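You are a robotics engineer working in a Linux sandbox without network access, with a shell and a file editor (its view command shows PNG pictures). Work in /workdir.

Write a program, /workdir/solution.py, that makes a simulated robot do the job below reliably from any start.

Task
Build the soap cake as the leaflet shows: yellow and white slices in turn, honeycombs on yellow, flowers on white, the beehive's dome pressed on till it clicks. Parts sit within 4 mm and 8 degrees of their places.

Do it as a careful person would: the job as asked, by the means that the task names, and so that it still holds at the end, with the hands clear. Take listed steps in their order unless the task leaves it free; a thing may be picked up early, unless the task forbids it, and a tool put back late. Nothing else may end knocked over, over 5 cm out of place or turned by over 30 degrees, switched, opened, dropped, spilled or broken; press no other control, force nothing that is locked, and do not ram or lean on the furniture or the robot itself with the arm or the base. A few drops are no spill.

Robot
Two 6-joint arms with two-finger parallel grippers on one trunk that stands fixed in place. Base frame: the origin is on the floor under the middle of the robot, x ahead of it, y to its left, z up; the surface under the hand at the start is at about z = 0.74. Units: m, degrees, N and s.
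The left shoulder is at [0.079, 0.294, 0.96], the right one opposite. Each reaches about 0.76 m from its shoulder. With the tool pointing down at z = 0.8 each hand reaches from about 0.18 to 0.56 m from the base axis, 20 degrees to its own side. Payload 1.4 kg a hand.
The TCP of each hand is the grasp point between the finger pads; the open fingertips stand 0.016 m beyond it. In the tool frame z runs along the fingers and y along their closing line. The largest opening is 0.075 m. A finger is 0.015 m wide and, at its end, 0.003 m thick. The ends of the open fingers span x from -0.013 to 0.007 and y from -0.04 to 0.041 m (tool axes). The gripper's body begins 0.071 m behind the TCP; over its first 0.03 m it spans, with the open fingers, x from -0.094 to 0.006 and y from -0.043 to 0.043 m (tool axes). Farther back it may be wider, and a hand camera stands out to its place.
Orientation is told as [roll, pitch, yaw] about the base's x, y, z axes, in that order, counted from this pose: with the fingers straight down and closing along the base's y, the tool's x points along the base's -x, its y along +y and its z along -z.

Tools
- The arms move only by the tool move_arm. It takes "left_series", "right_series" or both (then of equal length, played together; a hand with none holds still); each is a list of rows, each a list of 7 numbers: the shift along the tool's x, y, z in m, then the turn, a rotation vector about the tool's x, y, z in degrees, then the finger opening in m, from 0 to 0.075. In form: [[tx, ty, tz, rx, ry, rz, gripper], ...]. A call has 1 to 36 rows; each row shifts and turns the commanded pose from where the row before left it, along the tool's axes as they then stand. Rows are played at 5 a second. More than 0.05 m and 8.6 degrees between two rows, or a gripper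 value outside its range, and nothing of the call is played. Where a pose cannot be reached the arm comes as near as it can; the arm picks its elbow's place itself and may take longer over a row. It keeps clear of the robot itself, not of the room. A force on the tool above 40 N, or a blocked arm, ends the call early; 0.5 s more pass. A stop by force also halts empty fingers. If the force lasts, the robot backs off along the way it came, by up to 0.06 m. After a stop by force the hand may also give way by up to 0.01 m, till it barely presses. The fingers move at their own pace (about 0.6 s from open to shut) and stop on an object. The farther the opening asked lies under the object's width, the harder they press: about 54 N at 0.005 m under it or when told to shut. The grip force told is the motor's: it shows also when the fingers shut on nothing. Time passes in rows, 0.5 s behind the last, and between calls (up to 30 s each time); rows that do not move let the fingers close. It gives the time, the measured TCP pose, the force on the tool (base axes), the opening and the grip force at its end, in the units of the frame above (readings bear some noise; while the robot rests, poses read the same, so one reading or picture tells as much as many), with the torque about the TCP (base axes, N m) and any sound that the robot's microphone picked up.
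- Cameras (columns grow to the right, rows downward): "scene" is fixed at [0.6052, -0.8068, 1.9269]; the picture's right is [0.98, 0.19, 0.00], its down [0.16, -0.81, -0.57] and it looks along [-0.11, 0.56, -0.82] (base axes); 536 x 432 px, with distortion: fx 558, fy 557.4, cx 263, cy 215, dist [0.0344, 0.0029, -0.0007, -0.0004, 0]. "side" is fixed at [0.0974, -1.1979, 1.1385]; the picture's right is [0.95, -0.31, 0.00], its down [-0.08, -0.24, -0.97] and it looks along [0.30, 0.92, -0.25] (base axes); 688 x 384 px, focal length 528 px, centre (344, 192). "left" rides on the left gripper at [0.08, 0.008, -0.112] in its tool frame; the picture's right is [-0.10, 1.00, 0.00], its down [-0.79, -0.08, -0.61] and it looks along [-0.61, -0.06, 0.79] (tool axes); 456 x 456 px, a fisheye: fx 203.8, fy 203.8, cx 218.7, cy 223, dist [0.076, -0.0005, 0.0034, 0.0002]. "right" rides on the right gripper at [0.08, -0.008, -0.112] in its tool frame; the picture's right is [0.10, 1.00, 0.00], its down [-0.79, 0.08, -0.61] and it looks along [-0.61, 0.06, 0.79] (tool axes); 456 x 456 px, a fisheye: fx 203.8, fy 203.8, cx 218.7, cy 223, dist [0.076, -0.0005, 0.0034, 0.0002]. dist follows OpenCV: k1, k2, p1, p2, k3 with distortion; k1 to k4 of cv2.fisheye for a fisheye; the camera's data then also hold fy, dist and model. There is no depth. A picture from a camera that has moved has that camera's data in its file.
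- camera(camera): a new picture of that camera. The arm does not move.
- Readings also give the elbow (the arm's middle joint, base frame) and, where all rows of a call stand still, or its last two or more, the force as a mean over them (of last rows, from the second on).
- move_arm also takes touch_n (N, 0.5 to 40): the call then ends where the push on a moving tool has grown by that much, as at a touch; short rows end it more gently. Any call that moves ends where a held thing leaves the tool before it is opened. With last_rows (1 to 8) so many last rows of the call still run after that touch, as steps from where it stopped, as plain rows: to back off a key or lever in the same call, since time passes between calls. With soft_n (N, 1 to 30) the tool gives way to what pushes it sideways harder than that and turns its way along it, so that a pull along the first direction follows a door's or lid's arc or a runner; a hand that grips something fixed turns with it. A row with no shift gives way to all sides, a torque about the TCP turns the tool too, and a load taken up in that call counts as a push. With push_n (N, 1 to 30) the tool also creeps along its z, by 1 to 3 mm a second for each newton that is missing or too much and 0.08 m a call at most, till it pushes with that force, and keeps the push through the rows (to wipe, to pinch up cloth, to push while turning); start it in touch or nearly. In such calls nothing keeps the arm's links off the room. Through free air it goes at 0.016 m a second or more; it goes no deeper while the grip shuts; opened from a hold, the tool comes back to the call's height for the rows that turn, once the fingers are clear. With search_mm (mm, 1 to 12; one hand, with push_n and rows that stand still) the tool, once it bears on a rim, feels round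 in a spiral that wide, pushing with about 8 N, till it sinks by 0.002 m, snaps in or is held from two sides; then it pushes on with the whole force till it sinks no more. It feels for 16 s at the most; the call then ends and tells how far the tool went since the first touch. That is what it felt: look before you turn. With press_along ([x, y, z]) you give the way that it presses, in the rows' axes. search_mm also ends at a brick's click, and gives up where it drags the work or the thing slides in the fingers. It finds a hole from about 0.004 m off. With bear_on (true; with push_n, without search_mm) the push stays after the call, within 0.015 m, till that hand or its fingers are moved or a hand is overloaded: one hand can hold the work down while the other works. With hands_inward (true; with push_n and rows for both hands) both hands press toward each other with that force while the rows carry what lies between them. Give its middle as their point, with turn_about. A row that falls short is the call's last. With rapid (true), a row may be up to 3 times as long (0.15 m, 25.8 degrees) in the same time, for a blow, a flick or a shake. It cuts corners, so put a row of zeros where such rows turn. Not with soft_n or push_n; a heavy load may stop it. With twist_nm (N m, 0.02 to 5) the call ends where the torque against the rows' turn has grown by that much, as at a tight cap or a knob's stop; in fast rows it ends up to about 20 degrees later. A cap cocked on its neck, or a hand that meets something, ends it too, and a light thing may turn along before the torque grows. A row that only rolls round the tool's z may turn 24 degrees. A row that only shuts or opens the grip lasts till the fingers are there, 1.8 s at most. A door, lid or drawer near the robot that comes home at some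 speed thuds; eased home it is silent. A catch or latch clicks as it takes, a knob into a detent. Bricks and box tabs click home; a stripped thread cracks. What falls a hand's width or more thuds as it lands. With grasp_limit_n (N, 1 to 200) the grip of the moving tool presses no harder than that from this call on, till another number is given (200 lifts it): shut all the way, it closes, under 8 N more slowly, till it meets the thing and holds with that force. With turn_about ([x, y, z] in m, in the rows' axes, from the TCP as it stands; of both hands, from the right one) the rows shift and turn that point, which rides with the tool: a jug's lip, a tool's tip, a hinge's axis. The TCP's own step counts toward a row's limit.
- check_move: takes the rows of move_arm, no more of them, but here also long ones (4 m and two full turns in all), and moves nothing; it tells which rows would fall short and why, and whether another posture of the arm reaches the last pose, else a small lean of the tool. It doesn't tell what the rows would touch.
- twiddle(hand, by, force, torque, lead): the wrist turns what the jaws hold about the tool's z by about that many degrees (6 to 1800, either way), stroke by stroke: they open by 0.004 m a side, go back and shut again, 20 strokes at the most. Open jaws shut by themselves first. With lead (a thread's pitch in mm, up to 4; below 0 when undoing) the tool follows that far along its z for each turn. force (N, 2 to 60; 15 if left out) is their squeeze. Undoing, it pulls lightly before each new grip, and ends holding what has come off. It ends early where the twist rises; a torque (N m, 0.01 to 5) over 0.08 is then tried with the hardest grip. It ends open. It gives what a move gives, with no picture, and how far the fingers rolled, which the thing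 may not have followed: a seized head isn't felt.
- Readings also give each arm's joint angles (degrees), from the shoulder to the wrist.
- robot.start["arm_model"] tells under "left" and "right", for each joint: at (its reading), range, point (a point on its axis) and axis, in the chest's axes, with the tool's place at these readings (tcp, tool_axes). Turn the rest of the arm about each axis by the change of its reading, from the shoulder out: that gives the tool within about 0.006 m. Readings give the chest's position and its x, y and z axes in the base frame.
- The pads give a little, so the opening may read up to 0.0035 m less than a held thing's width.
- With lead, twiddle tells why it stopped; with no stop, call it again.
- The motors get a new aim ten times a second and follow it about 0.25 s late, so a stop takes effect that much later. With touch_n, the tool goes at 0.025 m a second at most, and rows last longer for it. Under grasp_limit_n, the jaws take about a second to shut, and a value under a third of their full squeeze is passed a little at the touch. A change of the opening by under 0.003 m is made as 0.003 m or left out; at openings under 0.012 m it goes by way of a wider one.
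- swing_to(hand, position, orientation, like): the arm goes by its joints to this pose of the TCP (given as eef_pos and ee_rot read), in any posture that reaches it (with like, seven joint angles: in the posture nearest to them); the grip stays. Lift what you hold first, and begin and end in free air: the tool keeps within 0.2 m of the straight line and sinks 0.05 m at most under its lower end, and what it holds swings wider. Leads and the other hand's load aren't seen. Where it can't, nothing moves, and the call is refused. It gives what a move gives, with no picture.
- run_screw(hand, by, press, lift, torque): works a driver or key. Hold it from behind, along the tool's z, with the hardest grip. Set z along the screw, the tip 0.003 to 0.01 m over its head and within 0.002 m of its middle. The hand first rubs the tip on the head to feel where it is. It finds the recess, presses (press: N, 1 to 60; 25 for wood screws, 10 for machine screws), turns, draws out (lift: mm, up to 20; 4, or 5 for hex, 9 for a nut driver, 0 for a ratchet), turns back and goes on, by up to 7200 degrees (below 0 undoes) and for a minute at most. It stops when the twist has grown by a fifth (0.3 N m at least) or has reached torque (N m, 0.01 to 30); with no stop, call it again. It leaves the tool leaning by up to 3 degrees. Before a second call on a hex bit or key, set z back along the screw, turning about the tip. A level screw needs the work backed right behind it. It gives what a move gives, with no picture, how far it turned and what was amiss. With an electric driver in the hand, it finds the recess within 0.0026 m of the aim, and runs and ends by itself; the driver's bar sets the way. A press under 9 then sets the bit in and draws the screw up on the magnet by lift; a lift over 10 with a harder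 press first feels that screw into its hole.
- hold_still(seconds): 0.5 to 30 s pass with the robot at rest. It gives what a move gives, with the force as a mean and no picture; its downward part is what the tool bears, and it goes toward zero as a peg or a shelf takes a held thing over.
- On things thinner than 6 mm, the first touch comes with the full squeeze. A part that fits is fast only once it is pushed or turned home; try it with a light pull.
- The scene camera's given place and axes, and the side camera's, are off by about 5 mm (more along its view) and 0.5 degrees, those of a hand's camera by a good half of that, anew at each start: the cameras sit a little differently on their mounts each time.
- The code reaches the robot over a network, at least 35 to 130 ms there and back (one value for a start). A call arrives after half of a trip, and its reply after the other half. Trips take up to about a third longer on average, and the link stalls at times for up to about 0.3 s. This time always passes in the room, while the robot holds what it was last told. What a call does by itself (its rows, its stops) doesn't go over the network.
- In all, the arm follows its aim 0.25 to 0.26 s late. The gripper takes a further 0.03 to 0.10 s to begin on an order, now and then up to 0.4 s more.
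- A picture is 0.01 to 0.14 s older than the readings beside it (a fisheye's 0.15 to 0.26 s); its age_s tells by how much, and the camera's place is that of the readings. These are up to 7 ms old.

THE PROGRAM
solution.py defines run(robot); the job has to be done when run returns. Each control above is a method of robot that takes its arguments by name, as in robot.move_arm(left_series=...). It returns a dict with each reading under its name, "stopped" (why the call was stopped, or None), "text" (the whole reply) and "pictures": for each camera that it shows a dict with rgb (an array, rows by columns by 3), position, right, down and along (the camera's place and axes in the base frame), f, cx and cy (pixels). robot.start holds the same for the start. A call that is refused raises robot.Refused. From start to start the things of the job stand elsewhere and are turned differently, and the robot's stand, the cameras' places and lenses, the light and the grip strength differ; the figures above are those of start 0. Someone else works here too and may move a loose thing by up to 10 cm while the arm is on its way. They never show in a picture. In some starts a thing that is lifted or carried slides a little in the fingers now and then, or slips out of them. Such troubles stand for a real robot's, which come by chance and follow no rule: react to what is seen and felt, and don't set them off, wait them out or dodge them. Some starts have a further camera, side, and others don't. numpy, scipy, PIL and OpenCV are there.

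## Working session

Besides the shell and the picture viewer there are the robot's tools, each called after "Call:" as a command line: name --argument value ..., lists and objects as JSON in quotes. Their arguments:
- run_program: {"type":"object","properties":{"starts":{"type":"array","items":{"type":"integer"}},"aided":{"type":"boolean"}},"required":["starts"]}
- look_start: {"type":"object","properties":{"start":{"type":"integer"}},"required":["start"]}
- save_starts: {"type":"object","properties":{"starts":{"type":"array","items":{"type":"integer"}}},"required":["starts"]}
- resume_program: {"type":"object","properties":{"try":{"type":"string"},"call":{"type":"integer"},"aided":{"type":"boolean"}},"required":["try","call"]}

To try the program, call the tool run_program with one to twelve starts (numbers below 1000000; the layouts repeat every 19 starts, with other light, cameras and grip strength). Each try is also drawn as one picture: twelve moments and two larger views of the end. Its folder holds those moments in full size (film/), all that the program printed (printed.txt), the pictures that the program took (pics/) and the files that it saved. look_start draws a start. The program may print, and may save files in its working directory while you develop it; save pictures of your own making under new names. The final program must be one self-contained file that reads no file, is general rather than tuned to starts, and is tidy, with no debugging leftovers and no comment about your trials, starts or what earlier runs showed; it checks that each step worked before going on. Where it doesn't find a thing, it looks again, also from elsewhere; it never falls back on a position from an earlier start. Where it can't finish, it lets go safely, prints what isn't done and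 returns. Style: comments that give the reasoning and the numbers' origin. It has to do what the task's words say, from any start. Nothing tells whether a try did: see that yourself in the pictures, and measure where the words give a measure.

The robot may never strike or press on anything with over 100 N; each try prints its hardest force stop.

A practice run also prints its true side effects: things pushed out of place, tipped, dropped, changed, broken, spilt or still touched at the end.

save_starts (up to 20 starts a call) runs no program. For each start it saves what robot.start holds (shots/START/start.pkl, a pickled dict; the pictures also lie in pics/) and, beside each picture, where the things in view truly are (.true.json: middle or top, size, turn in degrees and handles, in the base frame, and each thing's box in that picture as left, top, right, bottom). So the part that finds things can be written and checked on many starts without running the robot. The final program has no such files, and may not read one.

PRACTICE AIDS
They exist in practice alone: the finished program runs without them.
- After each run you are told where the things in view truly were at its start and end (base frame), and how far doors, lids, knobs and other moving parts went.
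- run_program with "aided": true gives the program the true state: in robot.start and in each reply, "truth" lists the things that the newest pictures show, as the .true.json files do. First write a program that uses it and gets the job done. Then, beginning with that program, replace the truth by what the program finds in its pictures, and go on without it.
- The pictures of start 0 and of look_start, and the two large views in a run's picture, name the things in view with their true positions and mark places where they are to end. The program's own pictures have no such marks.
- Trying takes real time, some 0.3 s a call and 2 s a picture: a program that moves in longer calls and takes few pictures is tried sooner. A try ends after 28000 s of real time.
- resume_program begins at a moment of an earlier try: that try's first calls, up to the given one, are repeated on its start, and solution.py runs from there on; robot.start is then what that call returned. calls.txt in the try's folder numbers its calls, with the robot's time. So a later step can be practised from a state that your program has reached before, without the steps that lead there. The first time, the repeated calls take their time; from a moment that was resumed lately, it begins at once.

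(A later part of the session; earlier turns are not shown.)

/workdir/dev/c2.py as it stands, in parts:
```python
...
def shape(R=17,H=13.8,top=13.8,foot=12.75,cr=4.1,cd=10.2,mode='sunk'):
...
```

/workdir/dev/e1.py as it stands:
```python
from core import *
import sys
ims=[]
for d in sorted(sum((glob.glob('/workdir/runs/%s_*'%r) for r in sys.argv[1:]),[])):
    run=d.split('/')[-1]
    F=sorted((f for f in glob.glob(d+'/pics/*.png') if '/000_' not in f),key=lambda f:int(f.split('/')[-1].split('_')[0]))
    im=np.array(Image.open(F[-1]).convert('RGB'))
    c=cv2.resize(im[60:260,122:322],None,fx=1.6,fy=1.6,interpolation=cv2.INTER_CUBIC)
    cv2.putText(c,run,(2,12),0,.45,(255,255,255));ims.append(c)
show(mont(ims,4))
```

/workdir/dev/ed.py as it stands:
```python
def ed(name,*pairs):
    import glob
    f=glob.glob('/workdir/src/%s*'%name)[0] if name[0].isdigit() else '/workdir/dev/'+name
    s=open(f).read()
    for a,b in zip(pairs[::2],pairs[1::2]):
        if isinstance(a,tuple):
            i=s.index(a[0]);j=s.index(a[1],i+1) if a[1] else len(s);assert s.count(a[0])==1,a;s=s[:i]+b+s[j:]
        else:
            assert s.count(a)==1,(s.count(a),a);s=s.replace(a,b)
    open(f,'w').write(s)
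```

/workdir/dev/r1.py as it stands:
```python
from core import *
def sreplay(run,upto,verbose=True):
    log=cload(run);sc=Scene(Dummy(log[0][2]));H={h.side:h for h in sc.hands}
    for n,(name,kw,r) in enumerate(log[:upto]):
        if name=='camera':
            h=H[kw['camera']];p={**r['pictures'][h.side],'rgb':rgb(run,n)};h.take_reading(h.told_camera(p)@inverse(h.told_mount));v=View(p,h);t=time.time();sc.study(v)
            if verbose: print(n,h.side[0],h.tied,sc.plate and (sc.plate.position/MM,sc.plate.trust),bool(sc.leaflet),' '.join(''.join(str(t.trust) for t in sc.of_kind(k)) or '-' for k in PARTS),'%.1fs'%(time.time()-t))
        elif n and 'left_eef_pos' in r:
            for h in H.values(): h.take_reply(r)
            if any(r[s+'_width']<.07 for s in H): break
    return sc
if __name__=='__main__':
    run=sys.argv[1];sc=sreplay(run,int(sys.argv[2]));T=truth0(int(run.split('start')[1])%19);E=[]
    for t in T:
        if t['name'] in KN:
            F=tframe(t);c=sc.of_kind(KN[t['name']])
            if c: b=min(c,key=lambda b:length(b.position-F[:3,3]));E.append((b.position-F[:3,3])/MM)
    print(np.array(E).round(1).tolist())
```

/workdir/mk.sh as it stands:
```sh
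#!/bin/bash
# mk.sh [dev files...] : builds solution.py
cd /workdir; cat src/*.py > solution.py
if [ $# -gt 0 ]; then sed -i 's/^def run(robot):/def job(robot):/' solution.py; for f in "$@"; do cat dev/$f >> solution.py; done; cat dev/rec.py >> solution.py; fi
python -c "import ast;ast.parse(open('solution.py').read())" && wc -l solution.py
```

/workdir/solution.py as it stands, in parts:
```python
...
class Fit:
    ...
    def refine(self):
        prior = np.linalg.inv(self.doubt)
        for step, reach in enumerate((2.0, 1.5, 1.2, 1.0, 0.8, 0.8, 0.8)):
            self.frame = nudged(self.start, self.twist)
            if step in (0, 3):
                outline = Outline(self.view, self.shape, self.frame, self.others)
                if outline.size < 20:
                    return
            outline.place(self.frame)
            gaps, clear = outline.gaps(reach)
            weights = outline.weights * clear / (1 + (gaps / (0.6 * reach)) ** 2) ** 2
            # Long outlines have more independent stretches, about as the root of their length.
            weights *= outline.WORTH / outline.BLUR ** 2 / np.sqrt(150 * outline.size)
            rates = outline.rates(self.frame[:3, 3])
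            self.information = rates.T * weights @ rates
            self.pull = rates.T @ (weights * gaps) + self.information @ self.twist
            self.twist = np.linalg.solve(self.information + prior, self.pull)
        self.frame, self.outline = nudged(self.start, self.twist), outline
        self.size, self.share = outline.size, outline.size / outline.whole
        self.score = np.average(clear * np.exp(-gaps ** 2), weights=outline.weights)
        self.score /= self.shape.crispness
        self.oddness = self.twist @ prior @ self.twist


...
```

```bash
cd /workdir/dev; cat > e9.py <<'E'
from ed import ed
ed('30','''0.008)

''','''0.008)
        # Where that passes 4 % of the brightness, faint edges drown and all fits score less.
        noise = self.grain / np.median(self.colour[self.lit > 0])
        self.clarity = np.interp(noise, [0.04, 0.085], [1.0, 0.78])

''','self.score /= self.shape.crispness\n','self.score /= self.shape.crispness * self.view.clarity\n')
E
python e9.py; for r in 028_start301 028_start221 028_start230 026_start222 026_start241 026_start232; do (n=$(grep -m1 FOUND ../runs/$r/trace.txt | cut -d' ' -f1); echo "$r $(grep -m1 FOUND ../runs/$r/trace.txt) -> $(python r1.py $r $((n+1)) | tail -2 | head -1 | sed 's/(array.*), [0-9])//')") & done; wait; cd ..; python dev/e1.py 028; ./mk.sh; awk 'length>100' solution.py; md5sum solution.py; cp -r src /tmp/src_029
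```

```text
026_start232 46 FOUND 4 4332 4331 3 2 4 1 4434 4423 -> 46 r True  True 4332 4331 4 2 4 1 4434 4423 0.2s
028_start230 44 FOUND 4 4444 4422 2 1 2 4 4211 4331 -> 44 r True  True 4444 4422 4 1 2 4 4411 4331 0.2s
026_start222 54 FOUND 4 4434 4443 3 3 1 3 3431 4443 -> 54 r True  True 4434 4443 3 3 1 3 4431 4443 0.2s
026_start241 54 FOUND 4 3444 4443 1 3 1 3 4412 4443 -> 54 r True  True 3444 4434 4 3 1 3 4412 4443 0.2s
028_start221 84 FOUND 4 4441 4444 1 4 4 4 4432 4444 -> 84 l True  True 4444 4444 4 4 4 4 4432 4444 0.1s
028_start301 88 FOUND 4 4444 4434 1 4 4 4 4444 4444 -> 88 l True  True 4444 4434 1 4 4 4 4444 4444 0.1s
2107 solution.py
dd091d18934640bf9d34a6f73d0fdb3e  solution.py
```

```bash
cd /workdir && md5sum solution.py && wc -l solution.py && ls dev src
```

```text
dd091d18934640bf9d34a6f73d0fdb3e  solution.py
2107 solution.py
dev:
G1.pkl
base0.py
base1.py
c1.py
c2.py
c3.py
c9.py
cal0.pkl
cam.py
core.py
d9.py
e0.py
e1.py
e2.py
e3.py
e4.py
e5.py
e6.py
e9.py
ed.py
f1.py
f10.py
f11.py
f12.py
f13.py
f14.py
f2.py
f3.py
f4.py
f5.py
f6.py
f7.py
f8.py
f9.py
g9.py
h1.py
h2.py
h3.py
h4.py
j1.py
k0.py
kin.py
l1.py
l2.py
l3.py
l4.py
l5.py
l9.py
ld.py
m1.py
m2.py
n9.py
p1.py
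p2.py
p3.py
p4.py
p5.py
p9.py
parfit.py
plot.py
r1.py
r2.py
r3.py
r4.py
rec.py
s1.py
setg.py
sh.py
solution_027.keep
t1.py
t10.py
t2.py
t3.py
t4.py
t5.py
t6.py
t7.py
t8.py
t9.py
tr.sh
w9.py
x_fr.py
x_many.py
x_near.py
x_none.py
x_survey.py
x_sv.py

src:
00_head.py
10_pose.py
20_shapes.py
22_parts.py
23_kinds.py
24_gripper.py
25_holds.py
30_view.py
35_topmap.py
40_belief.py
50_hand.py
60_scene.py
70_plan.py
80_job.py
```

View /workdir/v/a.png

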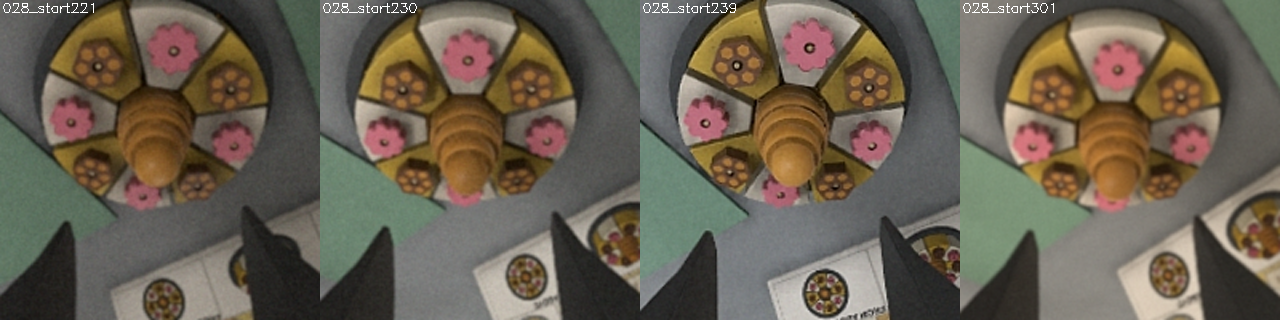

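```bash
cd /workdir && cp solution.py dev/solution_029.keep && python -c "import ast;ast.parse(open('solution.py').read())"
```

```text
(no output)
```

Call:
run_program --starts '[308,309,310,311,312,313,314,315]'

```text
start 308: the program ran to its end; ended at 1638 s after 919 calls; force stops 0; side effects: none; picture: runs/029_start308/film.png
truly, at the start (base frame, m): cake plate middle [0.508, -0.05, 0.752], turned -90.0 degrees; soap honeycomb middle [0.39, -0.239, 0.753], turned -40.0 degrees; goat milk soap slice middle [0.407, 0.13, 0.773], turned -178.0 degrees; soap flower middle [0.71, -0.336, 0.747], turned -77.0 degrees; turmeric soap slice middle [0.678, 0.395, 0.767], turned -106.0 degrees; turmeric soap slice middle [0.288, 0.135, 0.767], turned 53.0 degrees; soap honeycomb middle [0.662, -0.146, 0.747], turned -11.0 degrees; goat milk soap slice middle [0.361, 0.337, 0.771], turned 15.0 degrees; goat milk soap slice middle [0.482, 0.288, 0.773], turned 3.0 degrees; turmeric soap slice middle [0.514, 0.21, 0.773], turned 180.0 degrees; soap honeycomb middle [0.628, -0.235, 0.747], turned 27.0 degrees; goat milk soap slice middle [0.759, 0.232, 0.767], turned 59.0 degrees; soap flower middle [0.322, -0.287, 0.747], turned 151.0 degrees; soap flower middle [0.485, -0.337, 0.753], turned -95.0 degrees; turmeric soap slice middle [0.392, 0.244, 0.773], turned -161.0 degrees; soap honeycomb middle [0.54, -0.349, 0.753], turned -10.0 degrees
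truly, at the end (base frame, m): cake plate middle [0.508, -0.05, 0.752], turned -90.0 degrees; soap honeycomb middle [0.507, -0.111, 0.803], turned -149.0 degrees; goat milk soap slice middle [0.466, -0.091, 0.781], turned -135.0 degrees; soap flower middle [0.552, -0.006, 0.803], turned 44.0 degrees; turmeric soap slice middle [0.566, -0.049, 0.781], turned 0.0 degrees; turmeric soap slice middle [0.45, -0.05, 0.781], turned 180.0 degrees; soap honeycomb middle [0.57, -0.049, 0.803], turned -180.0 degrees; goat milk soap slice middle [0.549, -0.009, 0.781], turned 44.0 degrees; goat milk soap slice middle [0.467, -0.009, 0.781], turned 135.0 degrees; turmeric soap slice middle [0.507, -0.107, 0.781], turned -90.0 degrees; soap honeycomb middle [0.509, 0.012, 0.803], turned -89.0 degrees; goat milk soap slice middle [0.548, -0.091, 0.781], turned -45.0 degrees; soap flower middle [0.464, -0.094, 0.803], turned 135.0 degrees; soap flower middle [0.551, -0.093, 0.803], turned -90.0 degrees; turmeric soap slice middle [0.508, 0.008, 0.781], turned 91.0 degrees; soap honeycomb middle [0.446, -0.05, 0.803], turned 180.0 degrees
the yellow slice is not seen where it was
the yellow slice is not seen where it was
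the left arm stopped: stopped in row 6 (left hand): the held thing left the tool; the commanded pose is now the measured one
no hold takes the honeycomb to its place
the cake is complete

start 309: the program ran to its end; ended at 1802 s after 1004 calls; force stops 0; side effects: none; picture: runs/029_start309/film.png
truly, at the start (base frame, m): cake plate middle [0.49, 0.055, 0.752], turned -90.0 degrees; soap honeycomb middle [0.25, -0.265, 0.747], turned 156.0 degrees; goat milk soap slice middle [0.295, 0.195, 0.767], turned -146.0 degrees; soap flower middle [0.635, -0.298, 0.747], turned -77.0 degrees; turmeric soap slice middle [0.442, 0.447, 0.773], turned 1.0 degrees; turmeric soap slice middle [0.319, 0.332, 0.767], turned 73.0 degrees; soap honeycomb middle [0.556, -0.204, 0.753], turned -125.0 degrees; goat milk soap slice middle [0.524, 0.232, 0.773], turned 178.0 degrees; goat milk soap slice middle [0.711, 0.394, 0.767], turned 149.0 degrees; turmeric soap slice middle [0.519, 0.322, 0.773], turned -177.0 degrees; soap honeycomb middle [0.698, -0.231, 0.747], turned 148.0 degrees; goat milk soap slice middle [0.443, 0.33, 0.773], turned 164.0 degrees; soap flower middle [0.466, -0.436, 0.747], turned -21.0 degrees; soap flower middle [0.485, -0.237, 0.753], turned -95.0 degrees; turmeric soap slice middle [0.615, 0.358, 0.773], turned -172.0 degrees; soap honeycomb middle [0.231, -0.081, 0.747], turned -46.0 degrees
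truly, at the end (base frame, m): cake plate middle [0.49, 0.055, 0.752], turned -90.0 degrees; soap honeycomb middle [0.491, 0.116, 0.803], turned 151.0 degrees; goat milk soap slice middle [0.45, 0.015, 0.781], turned -135.0 degrees; soap flower middle [0.532, 0.099, 0.803], turned 89.0 degrees; turmeric soap slice middle [0.49, -0.002, 0.781], turned -90.0 degrees; turmeric soap slice middle [0.49, 0.113, 0.781], turned 90.0 degrees; soap honeycomb middle [0.491, -0.005, 0.803], turned -31.0 degrees; goat milk soap slice middle [0.449, 0.096, 0.781], turned 135.0 degrees; goat milk soap slice middle [0.532, 0.014, 0.781], turned -45.0 degrees; turmeric soap slice middle [0.432, 0.056, 0.781], turned -180.0 degrees; soap honeycomb middle [0.553, 0.055, 0.803], turned -120.0 degrees; goat milk soap slice middle [0.53, 0.096, 0.781], turned 45.0 degrees; soap flower middle [0.447, 0.099, 0.803], turned -45.0 degrees; soap flower middle [0.535, 0.012, 0.803], turned -89.0 degrees; turmeric soap slice middle [0.548, 0.055, 0.781], turned 0.0 degrees; soap honeycomb middle [0.429, 0.056, 0.803], turned -180.0 degrees
the left hand is far from where it was sent
the right arm stopped: stopped in row 1 (right hand): the held thing left the tool; the commanded pose is now the measured one
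the cake is complete

start 310: the program ran to its end; ended at 1424 s after 778 calls; force stops 0; side effects: none; picture: runs/029_start310/film.png
truly, at the start (base frame, m): cake plate middle [0.472, -0.041, 0.752], turned -92.0 degrees; soap honeycomb middle [0.478, -0.487, 0.747], turned 75.0 degrees; goat milk soap slice middle [0.421, 0.12, 0.773], turned 0.0 degrees; soap flower middle [0.648, -0.145, 0.747], turned 123.0 degrees; turmeric soap slice middle [0.403, 0.331, 0.773], turned 90.0 degrees; turmeric soap slice middle [0.37, 0.209, 0.772], turned -158.0 degrees; soap honeycomb middle [0.729, -0.419, 0.747], turned 103.0 degrees; goat milk soap slice middle [0.64, 0.014, 0.767], turned -90.0 degrees; goat milk soap slice middle [0.489, 0.349, 0.772], turned -38.0 degrees; turmeric soap slice middle [0.514, 0.21, 0.773], turned 180.0 degrees; soap honeycomb middle [0.55, -0.369, 0.753], turned -28.0 degrees; goat milk soap slice middle [0.622, 0.412, 0.767], turned -50.0 degrees; soap flower middle [0.277, -0.433, 0.747], turned 10.0 degrees; soap flower middle [0.485, -0.337, 0.753], turned -95.0 degrees; turmeric soap slice middle [0.593, 0.21, 0.773], turned -5.0 degrees; soap honeycomb middle [0.575, -0.312, 0.753], turned 145.0 degrees
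truly, at the end (base frame, m): cake plate middle [0.472, -0.041, 0.752], turned -92.0 degrees; soap honeycomb middle [0.411, -0.039, 0.803], turned -63.0 degrees; goat milk soap slice middle [0.433, 0.002, 0.781], turned 133.0 degrees; soap flower middle [0.517, 0.0, 0.803], turned -137.0 degrees; turmeric soap slice middle [0.475, 0.017, 0.781], turned 87.0 degrees; turmeric soap slice middle [0.47, -0.099, 0.781], turned -92.0 degrees; soap honeycomb middle [0.534, -0.044, 0.803], turned 118.0 degrees; goat milk soap slice middle [0.514, -0.002, 0.781], turned 43.0 degrees; goat milk soap slice middle [0.43, -0.081, 0.781], turned -138.0 degrees; turmeric soap slice middle [0.415, -0.039, 0.781], turned 177.0 degrees; soap honeycomb middle [0.47, -0.103, 0.803], turned 147.0 degrees; goat milk soap slice middle [0.511, -0.085, 0.781], turned -47.0 degrees; soap flower middle [0.427, -0.083, 0.803], turned 132.0 degrees; soap flower middle [0.513, -0.088, 0.803], turned 178.0 degrees; turmeric soap slice middle [0.53, -0.044, 0.781], turned -2.0 degrees; soap honeycomb middle [0.475, 0.02, 0.803], turned -153.0 degrees
the right arm stopped: stopped in row 8 (right hand): the held thing left the tool; the commanded pose is now the measured one
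the right arm stopped: stopped in row 10 (right hand): the held thing left the tool; the commanded pose is now the measured one
the cake is complete

start 311: the program ran to its end; ended at 1421 s after 819 calls; force stops 0; side effects: none; picture: runs/029_start311/film.png
truly, at the start (base frame, m): cake plate middle [0.49, -0.045, 0.752], turned -90.0 degrees; soap honeycomb middle [0.281, -0.064, 0.747], turned -105.0 degrees; goat milk soap slice middle [0.522, 0.4, 0.767], turned 171.0 degrees; soap flower middle [0.263, -0.26, 0.747], turned -70.0 degrees; turmeric soap slice middle [0.402, 0.416, 0.767], turned -71.0 degrees; turmeric soap slice middle [0.312, 0.143, 0.767], turned 166.0 degrees; soap honeycomb middle [0.412, -0.256, 0.753], turned 177.0 degrees; goat milk soap slice middle [0.608, 0.127, 0.773], turned -56.0 degrees; goat milk soap slice middle [0.7, 0.373, 0.767], turned 26.0 degrees; turmeric soap slice middle [0.513, 0.21, 0.773], turned -180.0 degrees; soap honeycomb middle [0.545, -0.194, 0.753], turned 98.0 degrees; goat milk soap slice middle [0.513, 0.3, 0.773], turned -175.0 degrees; soap flower middle [0.685, -0.358, 0.747], turned 174.0 degrees; soap flower middle [0.485, -0.337, 0.753], turned -95.0 degrees; turmeric soap slice middle [0.424, 0.224, 0.773], turned -46.0 degrees; soap honeycomb middle [0.345, -0.103, 0.747], turned 133.0 degrees
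truly, at the end (base frame, m): cake plate middle [0.49, -0.045, 0.752], turned -90.0 degrees; soap honeycomb middle [0.429, -0.045, 0.803], turned -60.0 degrees; goat milk soap slice middle [0.45, -0.005, 0.781], turned 135.0 degrees; soap flower middle [0.534, -0.087, 0.803], turned -90.0 degrees; turmeric soap slice middle [0.549, -0.045, 0.781], turned 0.0 degrees; turmeric soap slice middle [0.432, -0.046, 0.781], turned -180.0 degrees; soap honeycomb middle [0.491, 0.016, 0.803], turned 30.0 degrees; goat milk soap slice middle [0.531, -0.085, 0.781], turned -45.0 degrees; goat milk soap slice middle [0.531, -0.004, 0.781], turned 45.0 degrees; turmeric soap slice middle [0.49, 0.012, 0.781], turned 89.0 degrees; soap honeycomb middle [0.552, -0.045, 0.803], turned -2.0 degrees; goat milk soap slice middle [0.449, -0.086, 0.781], turned -135.0 degrees; soap flower middle [0.534, -0.001, 0.803], turned -180.0 degrees; soap flower middle [0.446, -0.089, 0.803], turned 179.0 degrees; turmeric soap slice middle [0.49, -0.102, 0.781], turned -90.0 degrees; soap honeycomb middle [0.491, -0.106, 0.803], turned -31.0 degrees
the left arm stopped: stopped in row 5 (left hand): the held thing left the tool; the commanded pose is now the measured one
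the cake is complete

start 312: the program ran to its end; ended at 1466 s after 847 calls; force stops 0; side effects: none; picture: runs/029_start312/film.png
truly, at the start (base frame, m): cake plate middle [0.49, -0.095, 0.752], turned -90.0 degrees; soap honeycomb middle [0.67, -0.332, 0.747], turned -25.0 degrees; goat milk soap slice middle [0.283, 0.163, 0.767], turned 148.0 degrees; soap flower middle [0.267, -0.476, 0.747], turned -164.0 degrees; turmeric soap slice middle [0.505, 0.252, 0.773], turned -173.0 degrees; turmeric soap slice middle [0.399, 0.27, 0.773], turned -58.0 degrees; soap honeycomb middle [0.417, -0.29, 0.753], turned -90.0 degrees; goat milk soap slice middle [0.514, 0.069, 0.773], turned 175.0 degrees; goat milk soap slice middle [0.572, 0.36, 0.767], turned -28.0 degrees; turmeric soap slice middle [0.514, 0.16, 0.773], turned 180.0 degrees; soap honeycomb middle [0.317, -0.358, 0.747], turned 103.0 degrees; goat milk soap slice middle [0.461, 0.375, 0.767], turned -28.0 degrees; soap flower middle [0.245, -0.25, 0.747], turned 114.0 degrees; soap flower middle [0.485, -0.387, 0.753], turned -95.0 degrees; turmeric soap slice middle [0.653, 0.229, 0.771], turned 95.0 degrees; soap honeycomb middle [0.545, -0.592, 0.747], turned 3.0 degrees
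truly, at the end (base frame, m): cake plate middle [0.49, -0.095, 0.752], turned -90.0 degrees; soap honeycomb middle [0.552, -0.095, 0.803], turned 0.0 degrees; goat milk soap slice middle [0.449, -0.055, 0.781], turned 135.0 degrees; soap flower middle [0.446, -0.137, 0.803], turned 90.0 degrees; turmeric soap slice middle [0.433, -0.095, 0.781], turned -180.0 degrees; turmeric soap slice middle [0.49, -0.154, 0.781], turned -90.0 degrees; soap honeycomb middle [0.43, -0.096, 0.803], turned -60.0 degrees; goat milk soap slice middle [0.449, -0.135, 0.781], turned -135.0 degrees; goat milk soap slice middle [0.532, -0.054, 0.781], turned 44.0 degrees; turmeric soap slice middle [0.49, -0.037, 0.781], turned 90.0 degrees; soap honeycomb middle [0.49, -0.157, 0.803], turned 149.0 degrees; goat milk soap slice middle [0.53, -0.136, 0.781], turned -45.0 degrees; soap flower middle [0.535, -0.051, 0.803], turned 45.0 degrees; soap flower middle [0.446, -0.053, 0.803], turned 1.0 degrees; turmeric soap slice middle [0.548, -0.095, 0.781], turned 0.0 degrees; soap honeycomb middle [0.49, -0.033, 0.803], turned 151.0 degrees
the cake is complete

start 313: the program ran to its end; ended at 1487 s after 879 calls; force stops 0; side effects: none; picture: runs/029_start313/film.png
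truly, at the start (base frame, m): cake plate middle [0.492, 0.011, 0.752], turned -90.0 degrees; soap honeycomb middle [0.619, -0.154, 0.747], turned 103.0 degrees; goat milk soap slice middle [0.44, 0.256, 0.773], turned 179.0 degrees; soap flower middle [0.456, -0.474, 0.747], turned 126.0 degrees; turmeric soap slice middle [0.376, 0.373, 0.772], turned -97.0 degrees; turmeric soap slice middle [0.298, 0.154, 0.767], turned 58.0 degrees; soap honeycomb middle [0.272, -0.318, 0.747], turned 16.0 degrees; goat milk soap slice middle [0.567, 0.177, 0.773], turned -164.0 degrees; goat milk soap slice middle [0.718, 0.384, 0.767], turned -91.0 degrees; turmeric soap slice middle [0.513, 0.26, 0.773], turned 180.0 degrees; soap honeycomb middle [0.413, -0.197, 0.753], turned -66.0 degrees; goat milk soap slice middle [0.499, 0.451, 0.767], turned -170.0 degrees; soap flower middle [0.515, -0.367, 0.753], turned -98.0 degrees; soap flower middle [0.485, -0.287, 0.753], turned -95.0 degrees; turmeric soap slice middle [0.743, 0.291, 0.767], turned 73.0 degrees; soap honeycomb middle [0.758, -0.317, 0.747], turned 33.0 degrees
truly, at the end (base frame, m): cake plate middle [0.492, 0.011, 0.752], turned -90.0 degrees; soap honeycomb middle [0.553, 0.012, 0.803], turned 61.0 degrees; goat milk soap slice middle [0.451, -0.03, 0.781], turned -135.0 degrees; soap flower middle [0.448, -0.032, 0.803], turned 135.0 degrees; turmeric soap slice middle [0.492, -0.047, 0.781], turned -90.0 degrees; turmeric soap slice middle [0.492, 0.068, 0.781], turned 91.0 degrees; soap honeycomb middle [0.492, -0.051, 0.803], turned 30.0 degrees; goat milk soap slice middle [0.532, 0.052, 0.781], turned 45.0 degrees; goat milk soap slice middle [0.533, -0.03, 0.781], turned -45.0 degrees;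 turmeric soap slice middle [0.434, 0.012, 0.781], turned 180.0 degrees; soap honeycomb middle [0.431, 0.011, 0.803], turned 0.0 degrees; goat milk soap slice middle [0.452, 0.052, 0.781], turned 135.0 degrees; soap flower middle [0.536, -0.032, 0.803], turned 44.0 degrees; soap flower middle [0.449, 0.054, 0.803], turned -135.0 degrees; turmeric soap slice middle [0.549, 0.012, 0.781], turned 0.0 degrees; soap honeycomb middle [0.492, 0.071, 0.803], turned 90.0 degrees
the left arm stopped: stopped in row 8 (left hand): the held thing left the tool; the commanded pose is now the measured one
the left arm stopped: stopped in row 7 (left hand): the held thing left the tool; the commanded pose is now the measured one
no hold takes the flower to its place
the cake is complete

start 314: the program ran to its end; ended at 1501 s after 839 calls; force stops 0; side effects: none; picture: runs/029_start314/film.png
truly, at the start (base frame, m): cake plate middle [0.49, -0.045, 0.752], turned -90.0 degrees; soap honeycomb middle [0.266, -0.154, 0.747], turned 135.0 degrees; goat milk soap slice middle [0.65, 0.035, 0.767], turned 66.0 degrees; soap flower middle [0.457, -0.199, 0.753], turned -3.0 degrees; turmeric soap slice middle [0.375, 0.424, 0.767], turned -74.0 degrees; turmeric soap slice middle [0.724, 0.309, 0.767], turned -102.0 degrees; soap honeycomb middle [0.651, -0.167, 0.747], turned -151.0 degrees; goat milk soap slice middle [0.361, 0.131, 0.771], turned -139.0 degrees; goat milk soap slice middle [0.593, 0.3, 0.773], turned 0.0 degrees; turmeric soap slice middle [0.513, 0.21, 0.773], turned 180.0 degrees; soap honeycomb middle [0.405, -0.288, 0.753], turned -16.0 degrees; goat milk soap slice middle [0.495, 0.358, 0.771], turned 177.0 degrees; soap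 flower middle [0.522, -0.499, 0.747], turned -124.0 degrees; soap flower middle [0.492, -0.331, 0.753], turned -96.0 degrees; turmeric soap slice middle [0.65, 0.168, 0.772], turned 65.0 degrees; soap honeycomb middle [0.667, -0.337, 0.747], turned 145.0 degrees
truly, at the end (base frame, m): cake plate middle [0.49, -0.045, 0.752], turned -90.0 degrees; soap honeycomb middle [0.49, -0.105, 0.803], turned 149.0 degrees; goat milk soap slice middle [0.53, -0.086, 0.781], turned -45.0 degrees; soap flower middle [0.447, -0.002, 0.803], turned -89.0 degrees; turmeric soap slice middle [0.489, 0.013, 0.781], turned 90.0 degrees; turmeric soap slice middle [0.549, -0.045, 0.781], turned 0.0 degrees; soap honeycomb middle [0.49, 0.016, 0.803], turned -150.0 degrees; goat milk soap slice middle [0.448, -0.086, 0.781], turned -136.0 degrees; goat milk soap slice middle [0.531, -0.004, 0.781], turned 45.0 degrees; turmeric soap slice middle [0.433, -0.045, 0.781], turned -180.0 degrees; soap honeycomb middle [0.43, -0.045, 0.803], turned 60.0 degrees; goat milk soap slice middle [0.449, -0.005, 0.781], turned 135.0 degrees; soap flower middle [0.534, -0.001, 0.803], turned 0.0 degrees; soap flower middle [0.445, -0.089, 0.803], turned -90.0 degrees; turmeric soap slice middle [0.49, -0.102, 0.781], turned -90.0 degrees; soap honeycomb middle [0.553, -0.045, 0.803], turned 120.0 degrees
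the cake is complete

start 315: the program ran to its end; ended at 1357 s after 794 calls; force stops 0; side effects: none; picture: runs/029_start315/film.png
truly, at the start (base frame, m): cake plate middle [0.49, 0.055, 0.752], turned -90.0 degrees; soap honeycomb middle [0.309, -0.215, 0.747], turned -133.0 degrees; goat milk soap slice middle [0.453, 0.208, 0.773], turned -82.0 degrees; soap flower middle [0.666, -0.239, 0.747], turned 135.0 degrees; turmeric soap slice middle [0.426, 0.462, 0.771], turned -43.0 degrees; turmeric soap slice middle [0.326, 0.451, 0.767], turned 165.0 degrees; soap honeycomb middle [0.257, 0.091, 0.747], turned 170.0 degrees; goat milk soap slice middle [0.71, 0.445, 0.767], turned 178.0 degrees; goat milk soap slice middle [0.547, 0.459, 0.771], turned 39.0 degrees; turmeric soap slice middle [0.514, 0.31, 0.773], turned 180.0 degrees; soap honeycomb middle [0.283, -0.029, 0.747], turned 93.0 degrees; goat milk soap slice middle [0.317, 0.224, 0.767], turned -168.0 degrees; soap flower middle [0.646, -0.103, 0.747], turned -135.0 degrees; soap flower middle [0.485, -0.237, 0.753], turned -95.0 degrees; turmeric soap slice middle [0.596, 0.35, 0.773], turned 158.0 degrees; soap honeycomb middle [0.668, -0.362, 0.747], turned 100.0 degrees
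truly, at the end (base frame, m): cake plate middle [0.49, 0.055, 0.752], turned -90.0 degrees; soap honeycomb middle [0.49, -0.006, 0.803], turned -90.0 degrees; goat milk soap slice middle [0.449, 0.096, 0.781], turned 135.0 degrees; soap flower middle [0.534, 0.012, 0.803], turned 180.0 degrees; turmeric soap slice middle [0.49, -0.003, 0.781], turned -90.0 degrees; turmeric soap slice middle [0.49, 0.113, 0.781], turned 90.0 degrees; soap honeycomb middle [0.49, 0.116, 0.803], turned 151.0 degrees; goat milk soap slice middle [0.532, 0.014, 0.781], turned -45.0 degrees; goat milk soap slice middle [0.531, 0.095, 0.781], turned 45.0 degrees; turmeric soap slice middle [0.433, 0.055, 0.781], turned 180.0 degrees; soap honeycomb middle [0.43, 0.055, 0.803], turned 0.0 degrees; goat milk soap slice middle [0.449, 0.014, 0.781], turned -135.0 degrees; soap flower middle [0.534, 0.098, 0.803], turned -91.0 degrees; soap flower middle [0.446, 0.099, 0.803], turned 136.0 degrees; turmeric soap slice middle [0.548, 0.055, 0.781], turned 0.0 degrees; soap honeycomb middle [0.553, 0.055, 0.803], turned -121.0 degrees
the left arm stopped: stopped in row 9 (left hand): the held thing left the tool; the commanded pose is now the measured one
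the cake is complete
```

```bash
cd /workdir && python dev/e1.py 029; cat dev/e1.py
```

```text
from core import *
import sys
ims=[]
for d in sorted(sum((glob.glob('/workdir/runs/%s_*'%r) for r in sys.argv[1:]),[])):
    run=d.split('/')[-1]
    F=sorted((f for f in glob.glob(d+'/pics/*.png') if '/000_' not in f),key=lambda f:int(f.split('/')[-1].split('_')[0]))
    im=np.array(Image.open(F[-1]).convert('RGB'))
    c=cv2.resize(im[60:260,122:322],None,fx=1.6,fy=1.6,interpolation=cv2.INTER_CUBIC)
    cv2.putText(c,run,(2,12),0,.45,(255,255,255));ims.append(c)
show(mont(ims,4))
```

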